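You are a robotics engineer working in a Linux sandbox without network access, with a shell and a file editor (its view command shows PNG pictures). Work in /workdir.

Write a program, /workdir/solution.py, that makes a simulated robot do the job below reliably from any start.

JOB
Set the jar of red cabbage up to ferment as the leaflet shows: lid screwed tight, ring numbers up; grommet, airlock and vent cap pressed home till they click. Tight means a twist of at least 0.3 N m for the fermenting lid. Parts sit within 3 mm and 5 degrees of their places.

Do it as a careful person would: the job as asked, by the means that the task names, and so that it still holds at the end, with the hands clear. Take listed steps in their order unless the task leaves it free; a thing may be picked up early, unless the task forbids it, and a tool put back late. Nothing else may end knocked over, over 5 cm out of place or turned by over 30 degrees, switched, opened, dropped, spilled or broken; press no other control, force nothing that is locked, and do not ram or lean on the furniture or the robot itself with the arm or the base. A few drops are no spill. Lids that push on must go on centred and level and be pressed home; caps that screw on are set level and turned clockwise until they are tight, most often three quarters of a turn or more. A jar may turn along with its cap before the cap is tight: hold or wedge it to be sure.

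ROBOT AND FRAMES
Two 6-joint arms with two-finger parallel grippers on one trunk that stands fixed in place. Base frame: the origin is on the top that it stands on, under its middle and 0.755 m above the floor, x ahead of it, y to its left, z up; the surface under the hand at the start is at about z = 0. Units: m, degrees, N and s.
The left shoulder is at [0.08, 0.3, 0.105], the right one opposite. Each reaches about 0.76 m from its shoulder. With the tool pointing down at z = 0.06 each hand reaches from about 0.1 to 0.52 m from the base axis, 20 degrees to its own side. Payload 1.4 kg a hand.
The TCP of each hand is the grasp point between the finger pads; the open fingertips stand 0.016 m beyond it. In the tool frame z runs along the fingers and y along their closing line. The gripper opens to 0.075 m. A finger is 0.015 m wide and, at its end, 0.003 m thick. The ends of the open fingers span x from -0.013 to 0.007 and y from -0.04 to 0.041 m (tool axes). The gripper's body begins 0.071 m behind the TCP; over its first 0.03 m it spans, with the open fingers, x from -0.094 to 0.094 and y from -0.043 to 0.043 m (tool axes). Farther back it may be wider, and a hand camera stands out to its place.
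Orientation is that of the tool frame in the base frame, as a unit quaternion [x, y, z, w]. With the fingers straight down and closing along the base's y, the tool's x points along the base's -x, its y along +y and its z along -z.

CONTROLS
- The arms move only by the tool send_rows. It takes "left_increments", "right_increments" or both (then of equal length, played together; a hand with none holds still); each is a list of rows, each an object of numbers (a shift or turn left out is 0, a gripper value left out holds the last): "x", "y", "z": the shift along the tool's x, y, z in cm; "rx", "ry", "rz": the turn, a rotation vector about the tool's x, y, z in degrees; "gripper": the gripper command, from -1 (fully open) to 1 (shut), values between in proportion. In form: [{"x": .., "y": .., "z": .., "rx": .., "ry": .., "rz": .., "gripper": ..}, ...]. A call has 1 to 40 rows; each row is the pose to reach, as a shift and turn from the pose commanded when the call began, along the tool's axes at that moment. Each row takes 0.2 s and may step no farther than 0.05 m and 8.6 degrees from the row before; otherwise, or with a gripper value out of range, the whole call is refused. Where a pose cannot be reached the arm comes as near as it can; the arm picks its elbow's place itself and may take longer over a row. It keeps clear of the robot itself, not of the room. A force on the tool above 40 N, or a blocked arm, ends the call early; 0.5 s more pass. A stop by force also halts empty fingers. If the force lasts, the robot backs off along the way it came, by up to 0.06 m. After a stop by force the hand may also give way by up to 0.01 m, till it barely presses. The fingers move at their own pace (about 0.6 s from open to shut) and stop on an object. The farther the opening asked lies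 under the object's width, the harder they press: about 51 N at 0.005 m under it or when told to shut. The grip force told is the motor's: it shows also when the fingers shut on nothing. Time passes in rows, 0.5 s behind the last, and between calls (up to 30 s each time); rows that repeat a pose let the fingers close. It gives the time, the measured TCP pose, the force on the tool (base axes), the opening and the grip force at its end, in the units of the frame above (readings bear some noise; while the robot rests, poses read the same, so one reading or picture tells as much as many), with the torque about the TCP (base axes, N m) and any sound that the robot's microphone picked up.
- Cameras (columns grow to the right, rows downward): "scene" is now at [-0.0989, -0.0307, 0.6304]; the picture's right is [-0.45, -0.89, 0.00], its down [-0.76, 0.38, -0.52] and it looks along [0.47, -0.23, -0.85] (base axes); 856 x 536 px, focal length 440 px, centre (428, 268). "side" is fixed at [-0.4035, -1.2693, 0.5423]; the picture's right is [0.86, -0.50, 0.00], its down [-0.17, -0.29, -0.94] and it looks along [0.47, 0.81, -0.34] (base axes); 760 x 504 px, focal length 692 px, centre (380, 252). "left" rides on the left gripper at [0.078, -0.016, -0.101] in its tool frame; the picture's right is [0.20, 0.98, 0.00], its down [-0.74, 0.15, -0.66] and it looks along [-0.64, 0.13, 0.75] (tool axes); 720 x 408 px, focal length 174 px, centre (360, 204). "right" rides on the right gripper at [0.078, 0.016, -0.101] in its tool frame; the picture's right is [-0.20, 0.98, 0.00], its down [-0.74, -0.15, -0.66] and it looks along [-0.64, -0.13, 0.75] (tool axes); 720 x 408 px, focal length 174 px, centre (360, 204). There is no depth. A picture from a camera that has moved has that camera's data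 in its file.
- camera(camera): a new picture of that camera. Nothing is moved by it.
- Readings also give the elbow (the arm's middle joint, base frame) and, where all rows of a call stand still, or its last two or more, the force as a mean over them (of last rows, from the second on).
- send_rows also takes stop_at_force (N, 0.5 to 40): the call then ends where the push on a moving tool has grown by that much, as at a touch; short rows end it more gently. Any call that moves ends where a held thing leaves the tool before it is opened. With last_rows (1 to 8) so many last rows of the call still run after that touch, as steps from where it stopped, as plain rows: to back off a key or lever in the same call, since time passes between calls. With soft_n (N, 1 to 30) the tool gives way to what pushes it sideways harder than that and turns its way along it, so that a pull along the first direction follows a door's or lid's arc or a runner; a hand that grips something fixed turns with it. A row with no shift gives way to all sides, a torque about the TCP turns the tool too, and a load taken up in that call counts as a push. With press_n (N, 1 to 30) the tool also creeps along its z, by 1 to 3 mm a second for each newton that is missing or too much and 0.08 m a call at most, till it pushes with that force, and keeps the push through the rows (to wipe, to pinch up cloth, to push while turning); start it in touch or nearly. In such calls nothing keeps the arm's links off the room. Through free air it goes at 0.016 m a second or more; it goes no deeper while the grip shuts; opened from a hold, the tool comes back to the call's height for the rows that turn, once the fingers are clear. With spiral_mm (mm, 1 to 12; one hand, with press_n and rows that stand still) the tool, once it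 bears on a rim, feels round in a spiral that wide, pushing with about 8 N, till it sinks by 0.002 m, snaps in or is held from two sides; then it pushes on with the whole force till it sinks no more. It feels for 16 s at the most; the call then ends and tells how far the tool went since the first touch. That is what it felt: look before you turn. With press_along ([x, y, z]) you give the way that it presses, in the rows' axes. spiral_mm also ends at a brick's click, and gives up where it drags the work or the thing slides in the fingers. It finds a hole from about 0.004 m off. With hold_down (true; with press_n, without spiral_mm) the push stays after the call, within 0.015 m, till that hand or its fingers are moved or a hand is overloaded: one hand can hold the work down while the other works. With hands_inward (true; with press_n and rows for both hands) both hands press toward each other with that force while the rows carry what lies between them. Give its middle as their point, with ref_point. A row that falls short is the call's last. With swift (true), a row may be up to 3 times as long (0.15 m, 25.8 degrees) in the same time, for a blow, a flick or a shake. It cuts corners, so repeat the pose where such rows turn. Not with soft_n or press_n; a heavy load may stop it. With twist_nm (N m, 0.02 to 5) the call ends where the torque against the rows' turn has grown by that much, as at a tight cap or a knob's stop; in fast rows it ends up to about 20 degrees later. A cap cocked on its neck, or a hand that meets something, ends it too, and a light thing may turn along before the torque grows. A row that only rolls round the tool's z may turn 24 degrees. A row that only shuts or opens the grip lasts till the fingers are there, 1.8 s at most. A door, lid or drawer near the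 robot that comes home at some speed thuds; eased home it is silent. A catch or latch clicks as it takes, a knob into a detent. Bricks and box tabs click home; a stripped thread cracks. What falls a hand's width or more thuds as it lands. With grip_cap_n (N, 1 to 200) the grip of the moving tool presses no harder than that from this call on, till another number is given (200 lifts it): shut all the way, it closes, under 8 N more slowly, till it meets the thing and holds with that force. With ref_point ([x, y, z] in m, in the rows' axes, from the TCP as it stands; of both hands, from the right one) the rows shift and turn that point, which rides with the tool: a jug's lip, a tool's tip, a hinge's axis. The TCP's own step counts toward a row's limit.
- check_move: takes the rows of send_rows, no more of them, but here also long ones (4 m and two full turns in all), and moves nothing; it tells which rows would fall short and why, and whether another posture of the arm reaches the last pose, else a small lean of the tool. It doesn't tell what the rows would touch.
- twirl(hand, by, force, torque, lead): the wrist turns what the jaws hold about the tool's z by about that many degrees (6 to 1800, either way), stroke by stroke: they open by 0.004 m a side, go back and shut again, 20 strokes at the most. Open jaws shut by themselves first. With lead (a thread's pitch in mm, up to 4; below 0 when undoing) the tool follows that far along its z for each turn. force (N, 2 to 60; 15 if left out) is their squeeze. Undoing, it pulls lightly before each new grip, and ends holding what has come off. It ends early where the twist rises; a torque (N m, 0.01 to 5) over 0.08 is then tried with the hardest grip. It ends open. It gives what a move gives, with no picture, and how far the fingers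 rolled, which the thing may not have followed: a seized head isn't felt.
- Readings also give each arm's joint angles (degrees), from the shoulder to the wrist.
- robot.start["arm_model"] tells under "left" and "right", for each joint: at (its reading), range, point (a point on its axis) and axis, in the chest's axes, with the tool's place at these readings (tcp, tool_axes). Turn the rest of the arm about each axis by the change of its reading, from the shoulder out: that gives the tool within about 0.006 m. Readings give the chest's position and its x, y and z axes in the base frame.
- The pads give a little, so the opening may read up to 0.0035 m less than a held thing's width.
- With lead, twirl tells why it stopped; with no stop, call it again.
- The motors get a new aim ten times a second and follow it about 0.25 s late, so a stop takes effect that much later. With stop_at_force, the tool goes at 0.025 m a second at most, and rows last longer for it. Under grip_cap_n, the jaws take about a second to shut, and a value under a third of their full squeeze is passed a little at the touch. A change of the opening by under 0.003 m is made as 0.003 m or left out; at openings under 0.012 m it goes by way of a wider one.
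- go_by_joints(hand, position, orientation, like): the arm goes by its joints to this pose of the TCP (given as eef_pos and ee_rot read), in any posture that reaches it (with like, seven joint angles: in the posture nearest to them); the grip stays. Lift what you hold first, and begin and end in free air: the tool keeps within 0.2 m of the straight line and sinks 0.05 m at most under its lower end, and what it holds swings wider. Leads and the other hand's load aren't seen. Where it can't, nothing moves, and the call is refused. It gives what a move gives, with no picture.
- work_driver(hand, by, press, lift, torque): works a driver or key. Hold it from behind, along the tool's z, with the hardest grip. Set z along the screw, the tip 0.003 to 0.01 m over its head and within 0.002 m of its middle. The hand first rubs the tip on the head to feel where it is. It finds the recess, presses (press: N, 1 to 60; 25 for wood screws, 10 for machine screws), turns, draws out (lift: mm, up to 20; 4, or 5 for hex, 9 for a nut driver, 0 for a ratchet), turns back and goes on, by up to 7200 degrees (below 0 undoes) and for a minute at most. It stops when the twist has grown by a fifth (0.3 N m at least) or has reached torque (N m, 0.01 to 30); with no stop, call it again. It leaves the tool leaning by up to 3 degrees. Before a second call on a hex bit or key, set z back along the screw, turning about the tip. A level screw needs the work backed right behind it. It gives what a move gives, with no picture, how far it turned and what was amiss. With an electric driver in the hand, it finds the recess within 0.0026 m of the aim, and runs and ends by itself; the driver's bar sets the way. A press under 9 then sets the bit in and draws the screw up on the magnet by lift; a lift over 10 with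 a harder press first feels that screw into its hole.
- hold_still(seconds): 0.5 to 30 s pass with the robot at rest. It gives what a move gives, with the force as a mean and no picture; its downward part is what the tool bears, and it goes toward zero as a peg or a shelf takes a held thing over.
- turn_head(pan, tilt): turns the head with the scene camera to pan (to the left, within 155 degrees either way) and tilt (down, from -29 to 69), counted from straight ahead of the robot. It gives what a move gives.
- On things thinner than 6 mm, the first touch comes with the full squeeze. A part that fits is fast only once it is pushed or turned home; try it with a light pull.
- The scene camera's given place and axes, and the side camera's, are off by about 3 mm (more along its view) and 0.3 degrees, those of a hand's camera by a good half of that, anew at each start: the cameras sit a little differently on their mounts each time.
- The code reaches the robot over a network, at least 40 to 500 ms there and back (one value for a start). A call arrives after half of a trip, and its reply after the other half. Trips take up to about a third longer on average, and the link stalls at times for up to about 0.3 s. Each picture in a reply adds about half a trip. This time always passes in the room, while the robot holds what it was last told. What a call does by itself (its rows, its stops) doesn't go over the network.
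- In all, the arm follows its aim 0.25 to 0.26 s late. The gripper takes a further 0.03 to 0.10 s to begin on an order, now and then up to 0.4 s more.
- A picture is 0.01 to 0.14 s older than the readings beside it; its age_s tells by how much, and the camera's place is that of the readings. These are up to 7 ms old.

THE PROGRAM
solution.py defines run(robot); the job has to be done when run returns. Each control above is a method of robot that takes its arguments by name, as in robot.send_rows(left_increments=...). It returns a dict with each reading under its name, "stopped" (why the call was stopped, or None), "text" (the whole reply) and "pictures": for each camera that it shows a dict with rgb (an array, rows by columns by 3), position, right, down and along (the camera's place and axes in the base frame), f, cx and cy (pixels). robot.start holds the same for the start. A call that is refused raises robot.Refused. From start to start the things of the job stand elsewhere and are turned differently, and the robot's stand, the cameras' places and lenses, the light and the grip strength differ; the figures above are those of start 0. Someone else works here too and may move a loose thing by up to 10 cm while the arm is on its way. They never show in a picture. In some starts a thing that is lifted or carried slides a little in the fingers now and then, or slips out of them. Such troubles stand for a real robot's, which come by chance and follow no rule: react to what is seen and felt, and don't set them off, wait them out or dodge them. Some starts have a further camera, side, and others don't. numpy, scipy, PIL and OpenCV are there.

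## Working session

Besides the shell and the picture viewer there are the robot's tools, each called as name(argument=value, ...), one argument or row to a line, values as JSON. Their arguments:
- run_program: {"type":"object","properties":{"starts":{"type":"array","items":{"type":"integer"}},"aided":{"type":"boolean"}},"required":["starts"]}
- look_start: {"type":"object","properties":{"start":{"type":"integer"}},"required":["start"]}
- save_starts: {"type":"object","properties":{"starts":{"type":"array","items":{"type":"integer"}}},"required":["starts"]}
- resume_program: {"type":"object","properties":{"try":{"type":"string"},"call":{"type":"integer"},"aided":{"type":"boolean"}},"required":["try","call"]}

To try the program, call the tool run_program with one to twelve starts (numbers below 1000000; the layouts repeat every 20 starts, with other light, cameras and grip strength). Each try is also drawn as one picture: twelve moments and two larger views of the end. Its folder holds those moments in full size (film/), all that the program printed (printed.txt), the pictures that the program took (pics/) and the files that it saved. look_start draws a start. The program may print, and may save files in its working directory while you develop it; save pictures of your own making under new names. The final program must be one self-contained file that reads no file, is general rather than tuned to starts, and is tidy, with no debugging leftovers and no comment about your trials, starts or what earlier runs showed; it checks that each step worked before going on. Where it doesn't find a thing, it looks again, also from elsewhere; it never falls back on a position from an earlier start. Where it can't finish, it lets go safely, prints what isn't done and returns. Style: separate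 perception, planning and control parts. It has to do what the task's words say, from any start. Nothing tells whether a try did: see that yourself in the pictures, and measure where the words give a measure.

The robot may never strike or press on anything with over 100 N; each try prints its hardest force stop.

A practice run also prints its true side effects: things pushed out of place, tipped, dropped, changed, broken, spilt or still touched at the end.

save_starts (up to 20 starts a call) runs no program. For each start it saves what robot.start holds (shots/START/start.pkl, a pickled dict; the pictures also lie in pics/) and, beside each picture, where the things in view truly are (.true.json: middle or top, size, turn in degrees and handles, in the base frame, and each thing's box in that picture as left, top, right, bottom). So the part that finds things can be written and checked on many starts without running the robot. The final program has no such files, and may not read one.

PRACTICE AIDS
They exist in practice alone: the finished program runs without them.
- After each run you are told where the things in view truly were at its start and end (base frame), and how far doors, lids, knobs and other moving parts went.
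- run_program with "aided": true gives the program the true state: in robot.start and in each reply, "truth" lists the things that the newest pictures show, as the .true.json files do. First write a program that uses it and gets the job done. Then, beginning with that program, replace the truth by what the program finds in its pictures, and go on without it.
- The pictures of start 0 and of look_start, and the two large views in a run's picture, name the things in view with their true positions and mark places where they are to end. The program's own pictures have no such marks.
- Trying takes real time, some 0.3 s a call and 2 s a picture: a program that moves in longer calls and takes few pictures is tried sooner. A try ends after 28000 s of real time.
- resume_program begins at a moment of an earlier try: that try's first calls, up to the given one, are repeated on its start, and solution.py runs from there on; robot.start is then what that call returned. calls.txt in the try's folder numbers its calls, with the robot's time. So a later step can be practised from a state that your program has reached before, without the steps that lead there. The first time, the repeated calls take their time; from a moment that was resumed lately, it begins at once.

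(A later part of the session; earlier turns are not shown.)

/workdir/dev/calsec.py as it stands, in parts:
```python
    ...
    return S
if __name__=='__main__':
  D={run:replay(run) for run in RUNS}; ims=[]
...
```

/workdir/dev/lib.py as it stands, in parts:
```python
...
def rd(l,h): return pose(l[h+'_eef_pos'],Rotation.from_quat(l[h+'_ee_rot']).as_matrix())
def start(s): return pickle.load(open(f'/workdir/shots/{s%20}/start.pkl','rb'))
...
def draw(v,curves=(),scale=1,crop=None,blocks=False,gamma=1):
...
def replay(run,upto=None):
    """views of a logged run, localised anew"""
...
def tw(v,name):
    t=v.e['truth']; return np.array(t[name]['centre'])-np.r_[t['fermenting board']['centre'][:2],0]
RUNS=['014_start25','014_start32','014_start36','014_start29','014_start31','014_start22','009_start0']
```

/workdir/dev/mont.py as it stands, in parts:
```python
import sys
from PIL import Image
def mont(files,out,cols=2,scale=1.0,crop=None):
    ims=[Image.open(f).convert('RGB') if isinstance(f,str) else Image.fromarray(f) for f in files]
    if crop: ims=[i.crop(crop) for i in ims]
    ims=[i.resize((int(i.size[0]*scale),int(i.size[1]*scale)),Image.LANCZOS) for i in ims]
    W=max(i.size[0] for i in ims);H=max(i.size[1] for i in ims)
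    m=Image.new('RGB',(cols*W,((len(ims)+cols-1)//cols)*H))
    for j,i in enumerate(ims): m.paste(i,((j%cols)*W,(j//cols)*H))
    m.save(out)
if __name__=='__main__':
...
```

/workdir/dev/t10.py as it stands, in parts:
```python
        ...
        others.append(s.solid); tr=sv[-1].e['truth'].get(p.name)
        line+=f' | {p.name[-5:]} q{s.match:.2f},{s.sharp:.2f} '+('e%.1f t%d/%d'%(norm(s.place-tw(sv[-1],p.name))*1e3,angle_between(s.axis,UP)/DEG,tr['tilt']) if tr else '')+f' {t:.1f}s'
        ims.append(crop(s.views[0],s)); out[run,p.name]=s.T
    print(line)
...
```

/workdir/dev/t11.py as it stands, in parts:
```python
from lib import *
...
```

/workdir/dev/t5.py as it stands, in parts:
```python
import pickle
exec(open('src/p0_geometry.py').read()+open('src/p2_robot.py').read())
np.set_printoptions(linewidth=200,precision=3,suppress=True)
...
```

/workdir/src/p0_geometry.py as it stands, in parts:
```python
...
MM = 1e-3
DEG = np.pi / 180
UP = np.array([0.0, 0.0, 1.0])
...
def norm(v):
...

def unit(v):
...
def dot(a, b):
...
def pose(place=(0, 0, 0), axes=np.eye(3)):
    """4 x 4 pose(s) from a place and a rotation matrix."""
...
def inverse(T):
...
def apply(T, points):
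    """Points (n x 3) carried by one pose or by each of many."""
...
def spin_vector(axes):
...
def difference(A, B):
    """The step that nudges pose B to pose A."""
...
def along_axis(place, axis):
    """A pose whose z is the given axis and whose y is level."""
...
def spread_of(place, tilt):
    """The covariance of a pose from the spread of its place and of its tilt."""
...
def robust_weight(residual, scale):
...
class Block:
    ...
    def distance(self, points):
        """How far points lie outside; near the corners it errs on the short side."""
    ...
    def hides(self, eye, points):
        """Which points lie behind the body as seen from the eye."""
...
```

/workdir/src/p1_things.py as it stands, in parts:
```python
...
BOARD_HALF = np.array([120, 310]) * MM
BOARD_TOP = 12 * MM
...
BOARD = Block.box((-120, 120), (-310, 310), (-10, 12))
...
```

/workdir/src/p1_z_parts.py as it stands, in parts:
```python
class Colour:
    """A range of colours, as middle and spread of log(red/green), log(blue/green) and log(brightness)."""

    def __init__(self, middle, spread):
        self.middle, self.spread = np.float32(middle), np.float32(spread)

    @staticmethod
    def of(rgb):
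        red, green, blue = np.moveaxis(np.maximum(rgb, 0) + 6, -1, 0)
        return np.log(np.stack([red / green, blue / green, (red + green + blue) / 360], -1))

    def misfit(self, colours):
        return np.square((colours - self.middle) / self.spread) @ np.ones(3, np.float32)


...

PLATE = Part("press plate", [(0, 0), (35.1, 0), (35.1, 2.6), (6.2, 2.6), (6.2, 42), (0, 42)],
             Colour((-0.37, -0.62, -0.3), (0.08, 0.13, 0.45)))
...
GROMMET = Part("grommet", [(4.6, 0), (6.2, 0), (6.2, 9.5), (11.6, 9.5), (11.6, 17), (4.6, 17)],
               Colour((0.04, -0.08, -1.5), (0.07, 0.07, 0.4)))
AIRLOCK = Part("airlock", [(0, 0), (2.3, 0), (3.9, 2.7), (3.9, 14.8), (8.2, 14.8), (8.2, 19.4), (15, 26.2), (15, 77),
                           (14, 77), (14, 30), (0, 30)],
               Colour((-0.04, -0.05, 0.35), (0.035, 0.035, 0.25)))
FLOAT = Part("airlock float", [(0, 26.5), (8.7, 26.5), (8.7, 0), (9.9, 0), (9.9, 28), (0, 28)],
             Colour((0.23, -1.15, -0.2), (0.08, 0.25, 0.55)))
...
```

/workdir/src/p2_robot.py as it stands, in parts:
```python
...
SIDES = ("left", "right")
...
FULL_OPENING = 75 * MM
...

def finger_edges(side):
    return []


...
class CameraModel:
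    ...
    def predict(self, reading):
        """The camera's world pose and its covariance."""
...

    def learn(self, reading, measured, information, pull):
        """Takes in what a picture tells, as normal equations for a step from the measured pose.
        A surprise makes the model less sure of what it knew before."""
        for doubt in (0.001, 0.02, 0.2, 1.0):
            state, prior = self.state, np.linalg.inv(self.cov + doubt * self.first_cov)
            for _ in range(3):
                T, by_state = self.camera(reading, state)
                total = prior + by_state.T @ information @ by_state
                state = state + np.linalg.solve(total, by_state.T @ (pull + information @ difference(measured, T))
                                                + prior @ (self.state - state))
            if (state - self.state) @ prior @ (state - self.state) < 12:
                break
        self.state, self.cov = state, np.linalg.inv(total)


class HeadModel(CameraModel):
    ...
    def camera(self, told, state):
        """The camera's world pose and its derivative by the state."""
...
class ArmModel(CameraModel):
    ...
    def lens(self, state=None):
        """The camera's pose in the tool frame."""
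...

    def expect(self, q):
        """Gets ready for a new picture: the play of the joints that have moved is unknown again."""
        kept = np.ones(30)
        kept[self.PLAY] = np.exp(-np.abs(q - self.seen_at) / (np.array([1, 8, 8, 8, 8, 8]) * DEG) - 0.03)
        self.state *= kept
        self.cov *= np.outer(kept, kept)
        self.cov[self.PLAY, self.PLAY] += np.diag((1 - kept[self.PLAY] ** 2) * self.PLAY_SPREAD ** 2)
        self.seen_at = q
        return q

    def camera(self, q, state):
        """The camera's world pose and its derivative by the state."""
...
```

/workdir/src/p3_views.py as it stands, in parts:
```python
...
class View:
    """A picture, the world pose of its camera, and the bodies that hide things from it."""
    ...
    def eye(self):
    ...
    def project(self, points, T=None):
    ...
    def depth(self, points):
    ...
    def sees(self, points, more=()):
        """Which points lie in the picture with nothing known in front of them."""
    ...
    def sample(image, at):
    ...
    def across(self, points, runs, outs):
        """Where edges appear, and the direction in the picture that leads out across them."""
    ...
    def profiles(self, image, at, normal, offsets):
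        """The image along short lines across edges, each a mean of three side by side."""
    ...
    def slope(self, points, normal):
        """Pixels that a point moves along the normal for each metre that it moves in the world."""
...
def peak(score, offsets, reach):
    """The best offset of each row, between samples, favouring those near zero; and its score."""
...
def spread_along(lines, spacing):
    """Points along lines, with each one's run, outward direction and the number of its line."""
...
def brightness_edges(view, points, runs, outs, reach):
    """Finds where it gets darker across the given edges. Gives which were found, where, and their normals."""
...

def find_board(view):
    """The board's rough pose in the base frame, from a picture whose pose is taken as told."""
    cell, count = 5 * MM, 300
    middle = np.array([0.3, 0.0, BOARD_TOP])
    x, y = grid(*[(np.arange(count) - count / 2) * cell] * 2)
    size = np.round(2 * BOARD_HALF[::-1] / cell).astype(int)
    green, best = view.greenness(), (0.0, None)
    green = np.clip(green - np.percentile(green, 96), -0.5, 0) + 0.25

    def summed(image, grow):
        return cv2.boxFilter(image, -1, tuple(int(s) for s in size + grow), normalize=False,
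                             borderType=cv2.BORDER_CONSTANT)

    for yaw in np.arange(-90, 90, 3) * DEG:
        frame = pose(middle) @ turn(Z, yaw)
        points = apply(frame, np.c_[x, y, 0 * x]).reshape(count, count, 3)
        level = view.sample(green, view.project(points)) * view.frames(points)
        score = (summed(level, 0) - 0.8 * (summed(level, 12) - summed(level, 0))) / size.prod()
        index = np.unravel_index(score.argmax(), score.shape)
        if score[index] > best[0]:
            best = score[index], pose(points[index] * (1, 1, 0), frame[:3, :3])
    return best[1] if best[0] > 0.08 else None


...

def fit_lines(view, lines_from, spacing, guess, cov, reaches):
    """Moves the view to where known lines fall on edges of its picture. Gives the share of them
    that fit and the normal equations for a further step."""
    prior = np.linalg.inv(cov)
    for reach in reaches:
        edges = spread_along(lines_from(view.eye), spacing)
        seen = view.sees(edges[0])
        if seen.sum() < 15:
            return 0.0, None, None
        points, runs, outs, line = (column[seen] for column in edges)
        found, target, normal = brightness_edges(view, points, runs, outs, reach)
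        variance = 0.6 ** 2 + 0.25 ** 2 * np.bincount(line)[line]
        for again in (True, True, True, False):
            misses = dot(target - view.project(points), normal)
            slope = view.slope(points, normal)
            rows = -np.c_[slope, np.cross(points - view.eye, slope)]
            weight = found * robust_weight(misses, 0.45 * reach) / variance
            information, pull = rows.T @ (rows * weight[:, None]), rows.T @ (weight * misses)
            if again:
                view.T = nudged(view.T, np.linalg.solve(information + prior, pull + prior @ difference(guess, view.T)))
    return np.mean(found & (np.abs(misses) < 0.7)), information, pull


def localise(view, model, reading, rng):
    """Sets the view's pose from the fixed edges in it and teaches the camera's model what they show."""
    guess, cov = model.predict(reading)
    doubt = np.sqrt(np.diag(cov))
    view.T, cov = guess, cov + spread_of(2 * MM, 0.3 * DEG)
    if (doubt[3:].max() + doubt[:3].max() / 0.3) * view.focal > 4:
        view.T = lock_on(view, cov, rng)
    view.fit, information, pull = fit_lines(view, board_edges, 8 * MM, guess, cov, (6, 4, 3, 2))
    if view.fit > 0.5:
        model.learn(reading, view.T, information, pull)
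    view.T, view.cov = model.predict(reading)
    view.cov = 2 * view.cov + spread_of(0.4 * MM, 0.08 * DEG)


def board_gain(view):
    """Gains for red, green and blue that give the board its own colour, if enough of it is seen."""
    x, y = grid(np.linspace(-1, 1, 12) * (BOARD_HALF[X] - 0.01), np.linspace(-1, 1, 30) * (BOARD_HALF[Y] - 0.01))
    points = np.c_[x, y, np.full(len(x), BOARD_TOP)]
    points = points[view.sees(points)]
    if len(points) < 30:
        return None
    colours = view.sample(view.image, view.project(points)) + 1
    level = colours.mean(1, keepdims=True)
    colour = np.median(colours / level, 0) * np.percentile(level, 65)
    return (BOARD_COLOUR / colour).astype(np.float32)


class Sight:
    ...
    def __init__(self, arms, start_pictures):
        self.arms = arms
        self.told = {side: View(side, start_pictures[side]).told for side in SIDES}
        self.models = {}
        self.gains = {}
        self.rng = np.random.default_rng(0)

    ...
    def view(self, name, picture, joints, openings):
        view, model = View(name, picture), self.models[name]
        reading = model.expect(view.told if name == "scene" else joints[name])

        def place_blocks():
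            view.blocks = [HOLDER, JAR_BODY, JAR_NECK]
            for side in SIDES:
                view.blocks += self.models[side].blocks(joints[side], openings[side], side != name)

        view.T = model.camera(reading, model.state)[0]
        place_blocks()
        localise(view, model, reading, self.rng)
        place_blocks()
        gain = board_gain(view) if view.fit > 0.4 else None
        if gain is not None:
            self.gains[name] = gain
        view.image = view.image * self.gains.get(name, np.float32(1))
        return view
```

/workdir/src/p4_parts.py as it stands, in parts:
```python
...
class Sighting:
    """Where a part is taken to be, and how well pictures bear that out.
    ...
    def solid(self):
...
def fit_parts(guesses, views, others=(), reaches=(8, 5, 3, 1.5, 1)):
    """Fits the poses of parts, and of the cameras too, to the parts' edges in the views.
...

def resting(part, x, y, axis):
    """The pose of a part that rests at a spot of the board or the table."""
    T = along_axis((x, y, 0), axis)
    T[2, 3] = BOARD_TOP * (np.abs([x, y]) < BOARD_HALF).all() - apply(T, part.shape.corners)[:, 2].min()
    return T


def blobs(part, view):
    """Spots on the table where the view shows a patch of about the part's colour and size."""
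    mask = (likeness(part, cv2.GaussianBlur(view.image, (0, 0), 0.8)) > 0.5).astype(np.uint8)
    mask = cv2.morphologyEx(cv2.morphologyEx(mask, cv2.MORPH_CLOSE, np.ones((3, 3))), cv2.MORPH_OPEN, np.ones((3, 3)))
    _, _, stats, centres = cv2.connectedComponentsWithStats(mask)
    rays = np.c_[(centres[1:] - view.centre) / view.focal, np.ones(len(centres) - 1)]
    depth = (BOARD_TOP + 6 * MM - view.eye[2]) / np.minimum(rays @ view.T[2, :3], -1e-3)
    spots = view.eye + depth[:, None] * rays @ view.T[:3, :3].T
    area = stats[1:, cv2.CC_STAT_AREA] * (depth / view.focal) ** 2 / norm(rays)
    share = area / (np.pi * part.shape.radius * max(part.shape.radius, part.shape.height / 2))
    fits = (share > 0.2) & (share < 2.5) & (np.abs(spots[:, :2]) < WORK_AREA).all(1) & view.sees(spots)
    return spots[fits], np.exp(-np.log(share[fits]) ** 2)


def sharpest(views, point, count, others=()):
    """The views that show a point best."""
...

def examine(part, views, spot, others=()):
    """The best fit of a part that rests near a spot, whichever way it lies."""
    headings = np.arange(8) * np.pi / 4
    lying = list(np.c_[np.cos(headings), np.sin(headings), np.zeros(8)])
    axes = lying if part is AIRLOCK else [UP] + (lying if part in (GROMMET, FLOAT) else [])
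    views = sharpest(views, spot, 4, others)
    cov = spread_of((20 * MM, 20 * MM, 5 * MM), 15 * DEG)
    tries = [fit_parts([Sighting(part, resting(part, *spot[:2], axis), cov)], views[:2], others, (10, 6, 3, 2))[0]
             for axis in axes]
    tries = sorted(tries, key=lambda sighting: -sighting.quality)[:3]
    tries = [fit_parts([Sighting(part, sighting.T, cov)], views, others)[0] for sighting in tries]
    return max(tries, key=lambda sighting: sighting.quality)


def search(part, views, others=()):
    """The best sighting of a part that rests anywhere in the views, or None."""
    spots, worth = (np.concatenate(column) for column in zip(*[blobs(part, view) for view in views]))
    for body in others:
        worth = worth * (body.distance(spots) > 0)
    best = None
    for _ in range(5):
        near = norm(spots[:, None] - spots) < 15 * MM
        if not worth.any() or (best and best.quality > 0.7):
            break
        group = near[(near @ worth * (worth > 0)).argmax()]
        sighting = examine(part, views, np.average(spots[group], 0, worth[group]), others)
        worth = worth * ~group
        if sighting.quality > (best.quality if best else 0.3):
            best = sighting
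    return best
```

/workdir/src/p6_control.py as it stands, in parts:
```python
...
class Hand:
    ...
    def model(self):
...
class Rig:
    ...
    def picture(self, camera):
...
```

View /workdir/v/a.png

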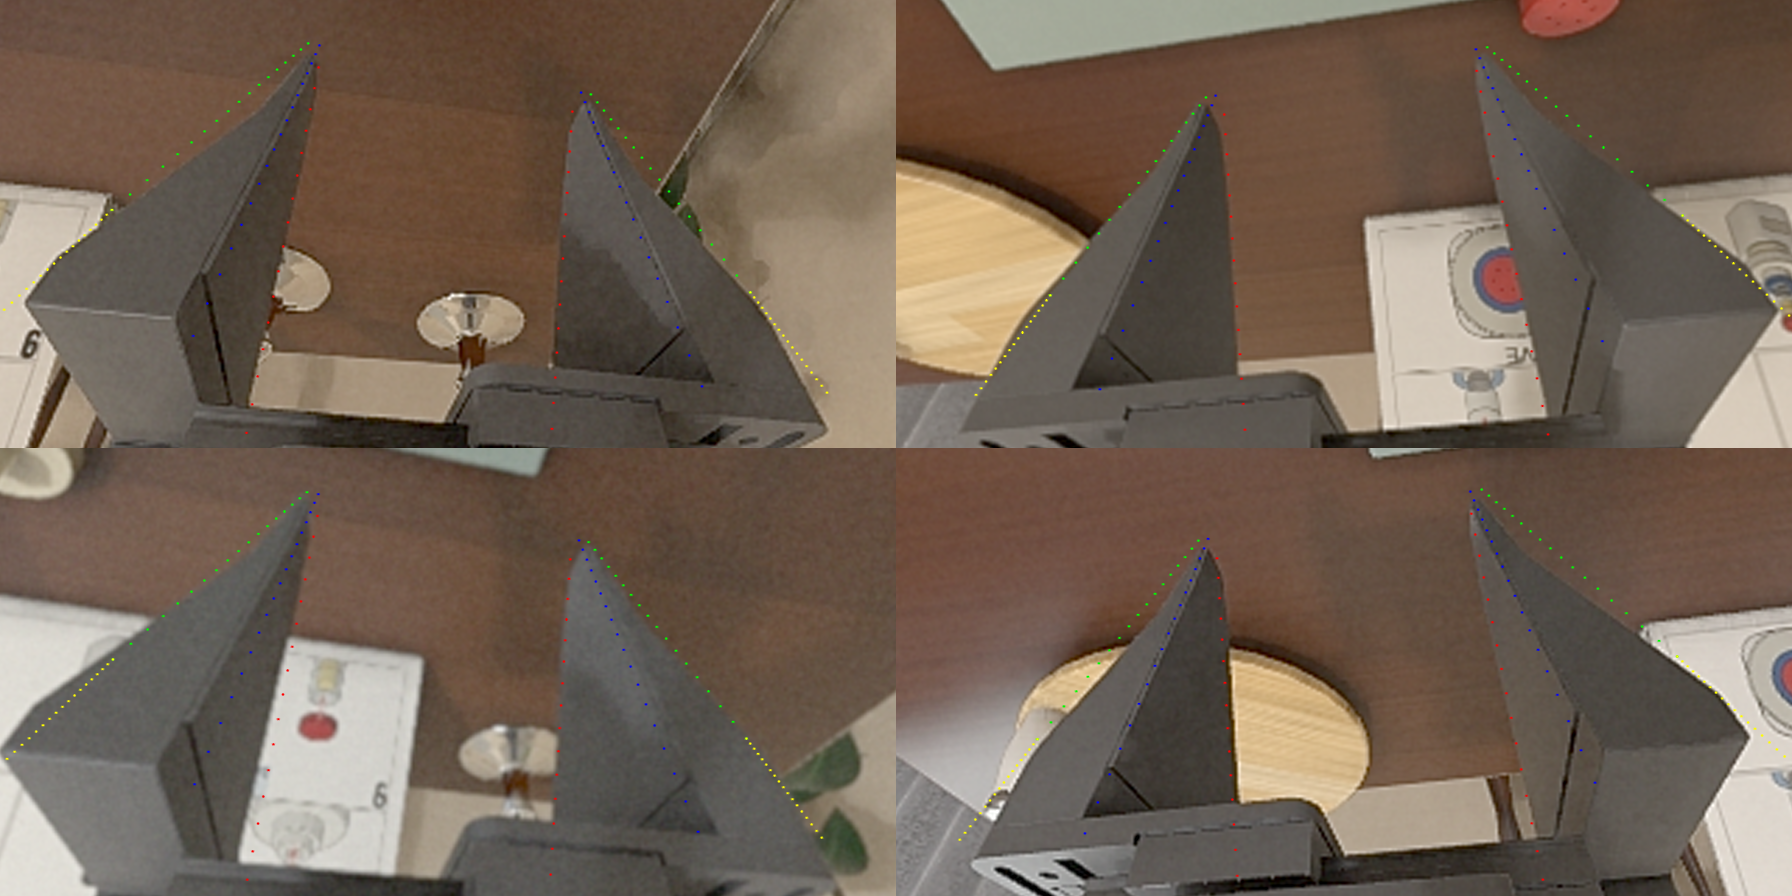

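```bash
cd /workdir && python3 - <<'E'
s=open('src/p3_views.py').read()
s=s.replace('''def find_board(view):''','''def colour_edges(view, points, runs, outs, reach):
    """The same for the edges of something dull grey against any other colour."""
    at, normal = view.across(points, runs, outs)
    offsets = np.arange(-reach - 2, reach + 2.1, 0.5)
    rgb = view.profiles(view.image, at, normal, offsets)
    grey = np.exp(-np.square(np.ptp(rgb, axis=-1) / 25) - np.square(rgb.mean(-1) / 110))
    offset, change = peak(norm(rgb[:, 5:-3] - rgb[:, 3:-5]) * grey[:, :-8], offsets[4:-4], reach)
    return change > 2.5, at + offset[:, None] * normal, normal


def find_board(view):''')
s=s.replace('def fit_lines(view, lines_from, spacing, guess, cov, reaches):','def fit_lines(view, lines_from, find_edges, spacing, guess, cov, reaches):')
s=s.replace('found, target, normal = brightness_edges(view, points, runs, outs, reach)','found, target, normal = find_edges(view, points, runs, outs, reach)')
s=s.replace('fit_lines(view, board_edges, 8 * MM,','fit_lines(view, board_edges, brightness_edges, 8 * MM,')
s=s.replace('model.learn(reading, view.T, information, pull)','model.learn(lambda state: model.camera(reading, state), view.T, information, pull)')
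s=s.replace('''def board_gain(view):''','''def check_mount(view, model):
    """Teaches an arm's model how its camera is mounted, from the open fingers in the picture."""
    view, guess = copy.copy(view), model.lens()
    view.T, view.blocks = guess, []
    cov = model.first_cov[model.MOUNT, model.MOUNT] * 1.5
    share, information, pull = fit_lines(view, finger_edges, colour_edges, 1.5 * MM, guess, cov, (8, 6, 4, 3, 2))
    if share > 0.6:
        model.learn(model.mounting, view.T, information / 3, pull / 3)


def board_gain(view):''')
s=s.replace('''        view.T = model.camera(reading, model.state)[0]
        place_blocks()
''','''        if name != "scene" and openings[name] > FULL_OPENING - 1 * MM:
            check_mount(view, model)
        view.T = model.predict(reading)[0]
        place_blocks()
''')
open('src/p3_views.py','w').write(s)
s=open('src/p2_robot.py').read()
s=s.replace('def learn(self, reading, measured, information, pull):','def learn(self, camera, measured, information, pull):')
s=s.replace('''                T, by_state = self.camera(reading, state)
                total''','''                T, by_state = camera(state)
                total''')
s=s.replace('''    def expect(self, q):
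''','''    def mounting(self, state):
        """That pose and its derivative by the state."""
        T = self.lens(state)
        return T, np.hstack([np.zeros((6, 24)), np.kron(np.eye(2), T[:3, :3])])

    def expect(self, q):
''')
s=s.replace('''def finger_edges(side):
    return []
''','''FINGER_BACK = np.array([(-6, 0, 8), (-25, 0, -18), (-45, 0, -45)]) * MM
FINGER_FRONT = np.array([(7, 3, 12), (7, 5.5, -2), (7, 9.5, -17), (7, 15, -32), (7, 21, -46)]) * MM


def finger_edges(eye):
    """The outlines of the open fingers, in the tool frame, as the hand's camera sees them."""
    lines = []
    for sign in (-1, 1):
        for corners, out in ((FINGER_BACK, -1), (FINGER_FRONT, 1)):
            corners = (corners + (0, FULL_OPENING / 2, 0)) * (1, sign, 1)
            lines += [(a, b, (0, out * sign, 0)) for a, b in zip(corners, corners[1:])]
    return lines
''')
open('src/p2_robot.py','w').write(s)
E
cat > dev/calfin.py <<'E'
from lib import *
import lib
V=[]
for s in range(20):
    st=start(s)
    for h in SIDES:
        v=View(h,st['pictures'][h]); v.T=v.T0=inverse(rd(st,h))@v.told; V.append(v)
cov=spread_of(np.array([2,2,2.5])*MM,.25*DEG)
for it in range(5):
    A=np.zeros((8,8)); b=np.zeros(8); sh=[]; D=[]
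    for v in V:
        v.T=v.T0; share,_,_=fit_lines(v,finger_edges,colour_edges,1.5*MM,v.T0,cov,(8,6,4,3,2)); sh.append(share)
        D.append(np.r_[(inverse(v.T0)@v.T)[:3,3]*1e3,spin_vector((inverse(v.T0)@v.T)[:3,:3])/DEG])
        P,R,O,line=spread_along(finger_edges(0),1.5*MM); found,tg,n=colour_edges(v,P,R,O,2.5); r=dot(tg-v.project(P),n); sl=v.slope(P,n)
        rows=np.zeros((len(P),14)); rows[:,8:]=-np.c_[sl,np.cross(P-v.eye,sl)]
        for i,l in enumerate(line):
            sg=-1 if l<6 else 1; l=l%6; C,k,o,d=(FINGER_BACK,l,0,sl[i,0]) if l<2 else (FINGER_FRONT,l-2,3,sl[i,1]*sg)
            t=(P[i,2]-C[k,2])/(C[k+1,2]-C[k,2]); rows[i,o+k]=d*(1-t); rows[i,o+k+1]=d*t
        w=found*robust_weight(r,1.2)/.8**2; H=rows.T@(rows*w[:,None]); g=rows.T@(w*r); H[8:,8:]+=np.linalg.inv(cov); g[8:]+=np.linalg.inv(cov)@difference(v.T0,v.T)
        K=H[:8,8:]@np.linalg.inv(H[8:,8:]); A+=H[:8,:8]-K@H[8:,:8]; b+=g[:8]-K@g[8:]
    d=np.linalg.solve(A,b); FINGER_BACK[:,0]+=d[:3]; FINGER_FRONT[:,1]+=d[3:]
    print(FINGER_BACK[:,0]*1e3,FINGER_FRONT[:,1]*1e3,np.mean(sh),np.min(sh))
D=np.array(D); print(D[::2].mean(0),D[1::2].mean(0),D.std(0)); print(np.round(sh,2))
mont([draw(v,[(spread_along(finger_edges(0),3*MM)[0],(255,0,0))],1.8,crop=(200,150,520,310),gamma=.6) for v in [V[i] for i in np.argsort(sh)[[0,1,2,3,20,39]]]],'v/a.png',3)
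E
python3 dev/calfin.py
```

```text
[-11.433 -30.28  -48.921] [ 1.9    4.645  7.975 14.285 20.15 ] 0.7353658536585366 0.5487804878048781
[-12.789 -30.698 -48.975] [ 1.175  3.818  6.903 13.22  19.025] 0.798611111111111 0.6049382716049383
[-13.122 -30.871 -48.6  ] [ 0.731  3.499  6.369 12.695 18.475] 0.8285493827160494 0.6419753086419753
[-13.142 -30.92  -48.282] [ 0.491  3.357  6.122 12.428 18.206] 0.8376562499999999 0.6625
[-13.192 -31.059 -48.125] [ 0.347  3.296  6.005 12.321 18.102] 0.83234375 0.5
[-0.189  2.246  0.371 -0.003  0.012 -0.093] [-0.286  1.582  0.682 -0.008  0.032  0.131] [1.154 1.192 2.251 0.089 0.065 0.149]
[0.88 0.86 0.5  0.84 0.91 0.66 0.87 0.89 0.72 0.91 0.93 0.77 0.9  0.84 0.82 0.91 0.87 0.82 0.79 0.79 0.87 0.67 0.89 0.91 0.86 0.89 0.76 0.86 0.92 0.73 0.88 0.87 0.9  0.7  0.81 0.82 0.76 0.91 0.88
 0.93]
```

View /workdir/v/a.png

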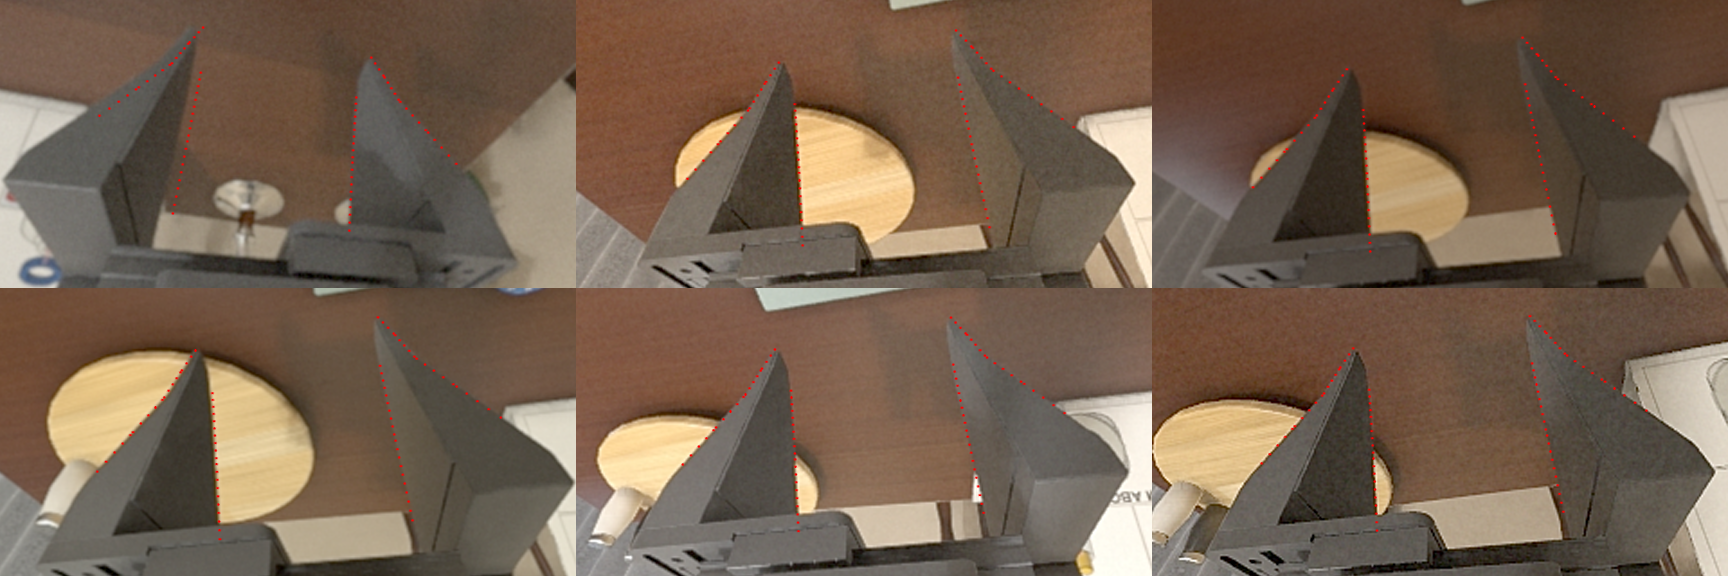

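```bash
cd /workdir && sed -i 's/^FINGER_BACK = .*/FINGER_BACK = np.array([(5, 0, 16), (-13, 0, 8), (-48, 0, -45)]) * MM/; s/^FINGER_FRONT = .*/FINGER_FRONT = np.array([(7, -0.5, 14), (7, 2.5, -2), (7, 5, -17), (7, 11.3, -32), (7, 17, -46)]) * MM/' src/p2_robot.py && sed -i 's/for it in range(5)/for it in range(12)/' dev/calfin.py && sed -i 's/(8, 6, 4, 3, 2))/(10, 7, 5, 3, 2))/' src/p3_views.py && sed -i 's/(8,6,4,3,2)/(10,7,5,3,2)/' dev/calfin.py && python3 dev/calfin.py | tail -8
```

```text
[  5.304 -12.761 -47.595] [-0.344  3.318  5.851 12.045 17.857] 0.8148684210526316 0.6105263157894737
[  5.296 -12.769 -47.604] [-0.355  3.312  5.843 12.038 17.85 ] 0.8142105263157895 0.6157894736842106
[  5.254 -12.768 -47.603] [-0.334  3.315  5.85  12.047 17.858] 0.8165789473684211 0.6157894736842106
[  5.326 -12.758 -47.598] [-0.335  3.317  5.851 12.044 17.858] 0.8149999999999998 0.6052631578947368
[  5.252 -12.757 -47.604] [-0.327  3.316  5.855 12.05  17.862] 0.8136842105263156 0.6
[-0.088  2.882 -0.24  -0.015 -0.003 -0.101] [-0.24   2.328 -0.467 -0.013  0.047  0.187] [1.19  1.139 2.049 0.079 0.07  0.177]
[0.86 0.85 0.77 0.79 0.84 0.63 0.83 0.84 0.75 0.87 0.9  0.7  0.88 0.83 0.82 0.87 0.82 0.82 0.79 0.78 0.86 0.6  0.85 0.88 0.83 0.84 0.77 0.86 0.88 0.71 0.86 0.88 0.86 0.65 0.78 0.82 0.78 0.89 0.84
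 0.87]
```

```bash
cd /workdir && python3 - <<'E'
s=open('dev/calfin.py').read()
s=s.replace('A=np.zeros((8,8)); b=np.zeros(8)','A=np.eye(18)/(.003)**2; b=np.zeros(18)').replace('rows=np.zeros((len(P),14)); rows[:,8:]','rows=np.zeros((len(P),24)); rows[:,18:]')
s=s.replace("C,k,o,d=(FINGER_BACK,l,0,sl[i,0]) if l<2 else (FINGER_FRONT,l-2,3,sl[i,1]*sg)","C,k,o=(FINGER_BACK,l,0) if l<2 else (FINGER_FRONT,l-2,3); d=sl[i,:2]*(1,sg)")
s=s.replace("rows[i,o+k]=d*(1-t); rows[i,o+k+1]=d*t","m=2*(o+k); rows[i,m:m+2]=d*(1-t); rows[i,m+2:m+4]=d*t")
s=s.replace('H[8:,8:]','H[18:,18:]').replace('g[8:]','g[18:]').replace('H[:8,8:]','H[:18,18:]').replace('H[:8,:8]','H[:18,:18]').replace('H[8:,:8]','H[18:,:18]').replace('g[:8]','g[:18]')
s=s.replace("FINGER_BACK[:,0]+=d[:3]; FINGER_FRONT[:,1]+=d[3:]","d=d.reshape(9,2); FINGER_BACK[:,:2]+=d[:3]; FINGER_FRONT[:,:2]+=d[3:8]")
s=s.replace("print(FINGER_BACK[:,0]*1e3,FINGER_FRONT[:,1]*1e3,","print((FINGER_BACK*1e3).round(1).tolist(),(FINGER_FRONT*1e3).round(1).tolist(),")
open('dev/calfin.py','w').write(s)
E
python3 dev/calfin.py | tail -6
```

```text
[[16.2, 0.0, 16.0], [-4.2, -1.9, 8.0], [-51.3, 1.1, -45.0]] [[7.0, 1.5, 14.0], [9.6, 2.8, -2.0], [10.1, 5.0, -17.0], [9.5, 11.9, -32.0], [9.2, 18.1, -46.0]] 0.8590686274509803 0.6421568627450981
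[[16.7, 0.0, 16.0], [-4.1, -1.9, 8.0], [-51.2, 1.1, -45.0]] [[7.0, 1.5, 14.0], [9.6, 2.8, -2.0], [10.1, 5.0, -17.0], [9.6, 11.8, -32.0], [9.2, 18.0, -46.0]] 0.8561274509803921 0.6274509803921569
[[16.7, 0.0, 16.0], [-4.1, -1.9, 8.0], [-51.2, 1.1, -45.0]] [[7.1, 1.5, 14.0], [9.6, 2.8, -2.0], [10.2, 5.0, -17.0], [9.6, 11.8, -32.0], [9.2, 18.1, -46.0]] 0.8521039603960396 0.6089108910891089
[ 0.497  0.434  0.18  -0.018  0.041  0.035] [-0.801 -0.044 -0.214  0.     0.001  0.054] [1.344 1.113 2.057 0.097 0.06  0.104]
[0.87 0.9  0.78 0.91 0.88 0.66 0.87 0.89 0.86 0.87 0.89 0.85 0.91 0.88 0.85 0.9  0.88 0.86 0.86 0.84 0.9  0.69 0.86 0.88 0.86 0.85 0.79 0.92 0.89 0.74 0.87 0.9  0.91 0.61 0.81 0.89 0.83 0.89 0.91
 0.91]
```

```bash
cd /workdir && sed -i 's/^FINGER_BACK = .*/FINGER_BACK = np.array([(-4.1, -1.9, 8), (-51.2, 1.1, -45)]) * MM/; s/^FINGER_FRONT = .*/FINGER_FRONT = np.array([(7, 1.5, 14), (9.6, 2.8, -2), (10.1, 5, -17), (9.6, 11.8, -32), (9.2, 18.1, -46)]) * MM/' src/p2_robot.py && sed -i 's/if share > 0.6:/if share > 0.7:/' src/p3_views.py && sed -i 's/ims.append(crop(s.views\[0\],s))/s.T=s.world_T; ims.append(crop(s.edges[0].view,s))/; s/norm(s.place-tw/norm(s.world_T[:3,3]-tw/' dev/t10.py && time python3 dev/t10.py && python3 dev/t11.py 2>&1 | tail -5
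```

```text
014_start25 | plate q0.96,0.98 e1.4 t0/0 0.3s |  ring q0.84,0.87 e0.8 t0/0 0.3s | t cap q0.81,0.85 e3.3 t1/0 0.3s | float q0.93,0.91 e0.4 t0/0 0.5s | eight q0.42,0.51 e8.3 t10/0 0.7s | g lid q0.96,0.95 e1.6 t0/0 0.3s | rlock q0.60,0.81 e1.8 t88/90 0.6s | ommet q0.82,0.88 e2.8 t17/0 0.6sTraceback (most recent call last):
  File "/workdir/dev/t10.py", line 15, in <module>
    t=time.time(); s=search(p,sv,others); t=time.time()-t
                     ~~~~~~^^^^^^^^^^^^^
  File "<string>", line 1009, in search
  File "<string>", line 991, in examine
  File "<string>", line 952, in fit_parts
IndexError: list index out of range

real	0m9.472s
user	0m10.395s
sys	0m0.393s
```

```bash
cd /workdir && cat > dev/calcol.py <<'E'
from lib import *
rng=np.random.default_rng(0)
def surface_colours(s,v):
    """colours at rays that hit the solid, away from its outline"""
    c=s.place; d=unit(c-v.eye); F=along_axis(c,d); R=s.part.shape.reach
    P=apply(F,np.c_[rng.uniform(-R,R,(300,2)),np.zeros(300)]); px=2*v.depth(c)/v.focal; ok=v.sees(P-d*R*.5)
    for o in ((1,0),(-1,0),(0,1),(0,-1)):
        Q=P+F[:3,:2]@o*px; ok&=s.solid.hides(v.eye,v.eye+(Q-v.eye)*2)
    return v.sample(cv2.GaussianBlur(v.image,(0,0),.6),v.project(P[ok])) if ok.any() else np.zeros((0,3))
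def stats(name,C):
    C=Colour.of(np.concatenate(C)); w=np.ones(len(C))
    for _ in range(5):
        m=np.average(C,0,w); S=np.cov(C.T,aweights=w); d=dot(C-m,(C-m)@np.linalg.inv(S)); w=(d<16)*1.
    sl=S[:2,2]/S[2,2]; r=C[:,:2]-m[:2]-np.outer(C[:,2]-m[2],sl)
    print(name,len(C),'mean',m.round(2),'slope',sl.round(2),'resid',r[w>0].std(0).round(3),'l',np.percentile(C[:,2],[1,5,25,50,75,95,99]).round(2))
    for lo,hi in((-3,-1.2),(-1.2,-.7),(-.7,-.3),(-.3,.1),(.1,1)):
        k=(C[:,2]>lo)&(C[:,2]<hi)
        if k.sum()>40: print('     ',lo,hi,k.sum(),np.percentile(C[k,0],[5,50,95]).round(2),np.percentile(C[k,1],[5,50,95]).round(2))
if __name__=='__main__':
  D={run:replay(run) for run in RUNS}
  for p in PARTS:
    C=[]
    for run,(S,V) in D.items():
        own=[v for v in V if v.tag==p.name]
        if not own: continue
        t=own[-1].e['truth'][p.name]; c=tw(own[-1],p.name)
        vs=[v for v in V if p.name in v.e['truth'] and norm(tw(v,p.name)-c)<.001 and v.e['truth'][p.name]['yaw']==t['yaw']]
        if run.endswith('25') and p is AIRLOCK: vs=own
        vs=sharpest(vs,c,8)
        if t['tilt']<1: g=Sighting(p,pose(c),spread_of((.001,.001,.0004),.003))
        else: g=Sighting(p,pose(c,examine(p,vs,c).T[:3,:3]),spread_of(.001,.1))
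        s=fit_parts([g],vs)[0]; s.T=s.world_T
        C+=[surface_colours(s,e.view) for e in s.edges]
    stats(p.name,C)
  B=[];T=[]
  for run,(S,V) in D.items():
    for v in V:
        P=np.c_[rng.uniform(-.2,.2,150),rng.uniform(-.5,.4,150),np.full(150,.006)]; P=P[v.sees(P)]
        if len(P)==0: continue
        on=BOARD.distance(P); col=v.sample(cv2.GaussianBlur(v.image,(0,0),.6),v.project(P)); B.append(col[on<-.005]); T.append(col[on>.012])
  stats('board',B); stats('table',T)
E
python3 dev/calcol.py
```

```text
press plate 5490 mean [-0.4  -0.68 -0.37] slope [0.08 0.34] resid [0.05  0.081] l [-1.38 -1.01 -0.58 -0.32 -0.18 -0.02  0.06]
      -3 -1.2 120 [-0.67 -0.51 -0.35] [-1.2  -0.96 -0.54]
      -1.2 -0.7 803 [-0.55 -0.42 -0.33] [-1.06 -0.82 -0.61]
      -0.7 -0.3 1978 [-0.49 -0.42 -0.32] [-0.83 -0.74 -0.56]
      -0.3 0.1 2580 [-0.45 -0.39 -0.29] [-0.75 -0.63 -0.44]
stoneware weight 7261 mean [ 0.1  -0.29  0.12] slope [-0.06  0.14] resid [0.015 0.021] l [-1.03 -0.58 -0.1   0.17  0.28  0.37  0.43]
      -1.2 -0.7 213 [0.04 0.13 0.2 ] [-0.52 -0.4  -0.28]
      -0.7 -0.3 716 [0.05 0.13 0.16] [-0.42 -0.35 -0.26]
      -0.3 0.1 1977 [0.06 0.12 0.15] [-0.36 -0.31 -0.25]
      0.1 1 4324 [0.07 0.1  0.11] [-0.3  -0.27 -0.23]
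fermenting lid 7629 mean [ 0.03 -0.1   0.26] slope [-0.06  0.11] resid [0.015 0.02 ] l [-0.74 -0.35  0.08  0.33  0.44  0.54  0.59]
      -1.2 -0.7 72 [0.   0.04 0.09] [-0.24 -0.16 -0.09]
      -0.7 -0.3 414 [0.   0.06 0.11] [-0.24 -0.18 -0.09]
      -0.3 0.1 1567 [-0.01  0.05  0.08] [-0.19 -0.14 -0.09]
      0.1 1 5560 [-0.    0.02  0.04] [-0.12 -0.09 -0.07]
day counter ring 5277 mean [-0.34  0.33 -0.4 ] slope [ 0.21 -0.12] resid [0.122 0.097] l [-1.74 -1.35 -0.68 -0.34 -0.11  0.28  0.46]
      -3 -1.2 412 [-0.67 -0.49 -0.26] [0.22 0.41 0.54]
      -1.2 -0.7 846 [-0.67 -0.46 -0.24] [0.24 0.38 0.53]
      -0.7 -0.3 1534 [-0.57 -0.36 -0.15] [0.19 0.35 0.46]
      -0.3 0.1 1906 [-0.49 -0.32 -0.08] [0.1  0.35 0.45]
      0.1 1 579 [-0.22 -0.11 -0.04] [0.05 0.15 0.3 ]
grommet 5707 mean [ 0.04 -0.07 -1.32] slope [-0.04  0.04] resid [0.027 0.036] l [-2.75 -2.42 -1.65 -1.28 -1.   -0.8  -0.75]
      -3 -1.2 3204 [-0.01  0.05  0.14] [-0.19 -0.09 -0.01]
      -1.2 -0.7 2503 [0.   0.03 0.06] [-0.09 -0.04 -0.02]
airlock 3258 mean [-0.05 -0.05  0.33] slope [-0.03  0.06] resid [0.019 0.013] l [-0.2  -0.    0.23  0.34  0.44  0.54  0.68]
      -0.3 0.1 351 [-0.09 -0.04  0.03] [-0.1  -0.07 -0.04]
      0.1 1 2887 [-0.07 -0.05 -0.01] [-0.07 -0.05 -0.02]
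airlock float 3710 mean [ 0.24 -1.28 -0.21] slope [-0.04  0.16] resid [0.028 0.209] l [-1.27 -0.99 -0.49 -0.15  0.15  0.26  0.29]
      -3 -1.2 58 [0.2  0.29 0.38] [-1.71 -1.45 -1.04]
      -1.2 -0.7 462 [0.19 0.25 0.33] [-1.76 -1.4  -0.81]
      -0.7 -0.3 880 [0.19 0.26 0.31] [-1.79 -1.34 -0.81]
      -0.3 0.1 1157 [0.21 0.24 0.28] [-1.6  -1.31 -1.04]
      0.1 1 1153 [0.18 0.22 0.24] [-1.39 -1.21 -0.94]
vent cap 8534 mean [ 1.13 -0.2  -0.36] slope [-0.11  0.14] resid [0.101 0.04 ] l [-1.39 -0.95 -0.49 -0.3  -0.23 -0.14 -0.08]
      -3 -1.2 177 [0.48 1.12 1.7 ] [-0.44 -0.26 -0.14]
      -1.2 -0.7 755 [0.86 1.14 1.39] [-0.34 -0.23 -0.16]
      -0.7 -0.3 3400 [0.96 1.15 1.3 ] [-0.3  -0.21 -0.15]
      -0.3 0.1 4193 [0.9  1.12 1.24] [-0.23 -0.17 -0.11]
board 4211 mean [-0.1  -0.14 -0.12] slope [-0.06  0.11] resid [0.01  0.014] l [-1.13 -0.65 -0.25 -0.07  0.01  0.17  0.44]
      -1.2 -0.7 132 [-0.44 -0.07  0.24] [-0.8  -0.19  0.21]
      -0.7 -0.3 697 [-0.34 -0.08  0.04] [-0.55 -0.18 -0.09]
      -0.3 0.1 2974 [-0.12 -0.1  -0.07] [-0.17 -0.13 -0.1 ]
      0.1 1 368 [-0.12 -0.05  0.09] [-0.26 -0.1  -0.05]
table 5987 mean [ 0.42 -0.35 -0.91] slope [-0.16  0.12] resid [0.081 0.093] l [-1.39 -1.21 -1.03 -0.9  -0.75 -0.09  0.36]
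      -3 -1.2 320 [0.28 0.44 0.62] [-0.63 -0.39 -0.2 ]
      -1.2 -0.7 4439 [0.3  0.43 0.56] [-0.51 -0.35 -0.22]
      -0.7 -0.3 820 [0.12 0.4  0.53] [-0.55 -0.32 -0.13]
      -0.3 0.1 177 [-0.38  0.12  0.29] [-0.68 -0.15  0.16]
      0.1 1 231 [-0.06  0.04  0.25] [-0.56 -0.08 -0.02]
```

```bash
cd /workdir && python3 - <<'E'
import re
s=open('src/p1_z_parts.py').read()
s=s.replace('''    """A range of colours, as middle and spread of log(red/green), log(blue/green) and log(brightness)."""

    def __init__(self, middle, spread):
        self.middle, self.spread = np.float32(middle), np.float32(spread)
''','''    """A range of colours: middle and spread of log(red/green), log(blue/green) and log(brightness),
    and how the first two drift with the third."""

    def __init__(self, middle, spread, drift):
        self.middle = np.float32(middle)
        self.whiten = np.float32(np.array([(1, 0, 0), (0, 1, 0), (-drift[0], -drift[1], 1)]) / spread)
''')
s=s.replace('np.square((colours - self.middle) / self.spread)','np.square((colours - self.middle) @ self.whiten)')
s=re.sub(r'GROUNDS = .*','GROUNDS = (Colour((-0.09, -0.16, -0.3), (0.022, 0.03, 0.35), (-0.06, 0.11)),\n           Colour((0.43, -0.35, -0.95), (0.1, 0.11, 0.4), (-0.2, 0.12)))',s)
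new=['(-0.41, -0.72, -0.5), (0.065, 0.11, 0.4), (0.08, 0.34)','(0.115, -0.325, -0.15), (0.03, 0.036, 0.35), (-0.06, 0.14)','(0.04, -0.12, 0.05), (0.027, 0.032, 0.33), (-0.06, 0.11)',
'(-0.39, 0.35, -0.6), (0.13, 0.11, 0.55), (0.21, -0.12)','(0.05, -0.085, -1.6), (0.05, 0.055, 0.38), (-0.04, 0.04)','(-0.04, -0.05, 0.3), (0.03, 0.027, 0.24), (-0.03, 0.06)',
'(0.245, -1.25, -0.35), (0.055, 0.25, 0.45), (-0.04, 0.16)','(1.1, -0.22, -0.55), (0.17, 0.06, 0.42), (-0.11, 0.14)']
a=s.index('PLATE = Part'); it=iter(new)
s=s[:a]+re.sub(r'Colour\(\(.*\)\)\)',lambda m:'Colour('+next(it)+'))',s[a:])
open('src/p1_z_parts.py','w').write(s)

s=open('src/p3_views.py').read()
s=s.replace('''        gain = board_gain(view) if view.fit > 0.4 else None
        if gain is not None:
            self.gains[name] = gain
        view.image = view.image * self.gains.get(name, np.float32(1))
''','''        gain = board_gain(view) if view.fit > 0.5 else None
        if gain is not None:
            self.gains[name].append(gain)
        if self.gains[name]:
            view.image = view.image * np.median(self.gains[name], 0)
''').replace('self.gains = {}','self.gains = {name: [] for name in (*SIDES, "scene")}')
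open('src/p3_views.py','w').write(s)

s=open('src/p4_parts.py').read()
a=s.index('def resting('); b=s.index('def blobs(')
s=s[:a]+'''def ways_to_rest(part, spot):
    """Guesses at how a part rests near a spot: on the board, on the table or across the board's edge."""
    beyond = np.abs(spot[:2]) - BOARD_HALF
    outward = np.eye(3)[beyond.argmax()] * np.sign(spot)
    shape, beyond = part.shape, beyond.max()
    headings = np.arange(8) * np.pi / 4
    axes = [] if part is AIRLOCK else [UP]
    if part in (AIRLOCK, GROMMET, FLOAT):
        axes += list(np.c_[np.cos(headings), np.sin(headings), np.zeros(8)])
    guesses = []
    for axis in axes:
        ways = [(BOARD_TOP, axis, 1)] if beyond < 12 * MM else []
        if beyond > min(shape.radius, shape.height) - 15 * MM:
            ways.append((0, axis, 1))
        if -10 * MM < beyond < shape.radius + 10 * MM and axis is UP:
            ways.append((0, UP + outward * BOARD_TOP / (shape.radius + max(beyond, 0)), 3))
        for level, leaning, doubt in ways:
            T = along_axis(spot * (1, 1, 0), leaning)
            T[2, 3] = level - apply(T, shape.corners)[:, 2].min()
            tilt = 2 * DEG * doubt if axis is UP else np.array([6, 6, 25]) * DEG
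            guesses.append(Sighting(part, T, spread_of((20 * MM, 20 * MM, doubt * MM), tilt)))
    return guesses


'''+s[b:]
a=s.index('def examine('); b=s.index('def search(')
s=s[:a]+'''def examine(part, views, spot, others=()):
    """The best fit of a part that rests near a spot, whichever way it lies."""
    def best_first(sightings):
        return sorted(sightings, key=lambda sighting: -sighting.quality)

    guesses = ways_to_rest(part, spot)
    if not views:
        return guesses[0]
    tries = best_first(fit_parts([guess], views[:2], others, (10, 6, 3, 2))[0] for guess in guesses)[:3]
    tries = [fit_parts([Sighting(part, rough.T, spread_of((10 * MM, 10 * MM, doubt * MM), 2 * doubt * DEG))], views, others)[0]
             for rough in tries for doubt in (1.5, 6)]
    return best_first(tries)[0]


'''+s[b:]
s=s.replace('''        sighting = examine(part, views, np.average(spots[group], 0, worth[group]), others)
''','''        spot = np.average(spots[group], 0, worth[group])
        sighting = examine(part, sharpest(views, spot, 4, others), spot, others)
''')
open('src/p4_parts.py','w').write(s)
E
time python3 dev/t10.py
```

```text
014_start25 | plate q0.96,0.97 e1.5 t0/0 0.3s |  ring q0.85,0.83 e0.6 t0/0 0.4s | t cap q0.81,0.84 e4.1 t0/0 0.3s | float q0.94,0.92 e0.3 t0/0 0.6s | eight q0.45,0.47 e10.0 t12/0 0.3s | g lid q0.93,0.94 e1.6 t0/0 0.3s | rlock q0.69,0.74 e1.2 t89/90 0.7s | ommet q0.87,0.90 e5.9 t23/0 0.7s
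014_start32 | plate q0.97,0.98 e2.8 t1/0 0.2s |  ring q0.81,0.84 e2.8 t2/0 0.3s | t cap q0.88,0.89 e5.3 t2/0 0.4s | float q0.86,0.98 e3.4 t90/88 0.6s | eight q0.85,0.75 e4.2 t11/0 0.4s | g lid q0.91,0.89 e1.0 t0/0 0.3s | rlock q0.75,0.76 e2.8 t89/90 0.7s | ommet q0.75,0.70 e5.1 t47/0 0.7s
014_start36 | plate q0.94,0.93 e1.7 t1/0 0.2s |  ring q0.90,0.91 e0.8 t0/0 0.2s | t cap q0.89,0.95 e3.5 t2/0 0.2s | float q0.91,1.00 e4.4 t92/90 0.5s | eight q0.75,0.62 e7.3 t8/0 0.3s | g lid q0.92,0.93 e1.2 t0/0 0.3s | rlock q0.75,0.91 e1.9 t91/91 0.6s | ommet q0.77,0.79 e2.0 t2/0 0.8s
014_start29 | plate q0.96,0.96 e1.2 t0/0 0.2s |  ring q0.85,0.82 e1.4 t1/0 0.3s | t cap q0.83,0.99 e1.9 t0/0 0.2s | float q0.68,0.81 e11.7 t111/0 0.5s | eight q0.85,0.93 e1.2 t11/13 0.4s | g lid q0.89,0.88 e0.6 t0/0 0.3s | rlock q0.83,0.87 e0.9 t89/90 0.6s | ommet q0.93,0.97 e1.5 t1/0 0.7s
014_start31 | plate q0.99,0.99 e0.7 t1/0 0.2s |  ring q0.81,0.91 e1.4 t23/24 0.5s | t cap q0.81,0.92 e0.4 t18/20 0.3s | float NONE | eight q0.79,0.94 e1.8 t14/16 0.4s | g lid q0.92,0.94 e1.8 t0/0 0.3s | rlock q0.86,0.91 e2.1 t90/90 0.6s | ommet q0.73,0.91 e3.0 t3/0 0.7s
014_start22 | plate q0.89,0.85 e1.8 t13/13 0.2s |  ring q0.86,0.81 e0.9 t3/0 0.2s | t cap q0.89,0.97 e3.1 t2/0 0.2s | float q0.96,0.99 e1.5 t0/0 0.7s | eight q0.85,0.81 e1.9 t7/0 0.3s | g lid q0.98,0.98 e1.4 t0/0 0.4s | rlock q0.80,0.86 e0.6 t89/90 0.6s | ommet q0.80,0.95 e0.7 t1/0 0.7s
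009_start0 | plate q0.94,0.96 e0.7 t15/15 0.2s |  ring q0.85,0.90 e4.3 t23/24 0.5s | t cap q0.90,0.97 e0.8 t30/31 0.5s | float q0.82,0.98 e1.6 t5/0 0.5s | eight q0.69,0.74 e4.3 t8/0 0.3s | g lid q0.90,0.97 e1.4 t0/0 0.4s | rlock q0.78,0.83 e4.1 t92/90 0.6s | ommet q0.67,0.86 e3.2 t38/0 0.7s
real	0m36.173s
user	0m39.825s
sys	0m0.538s
```

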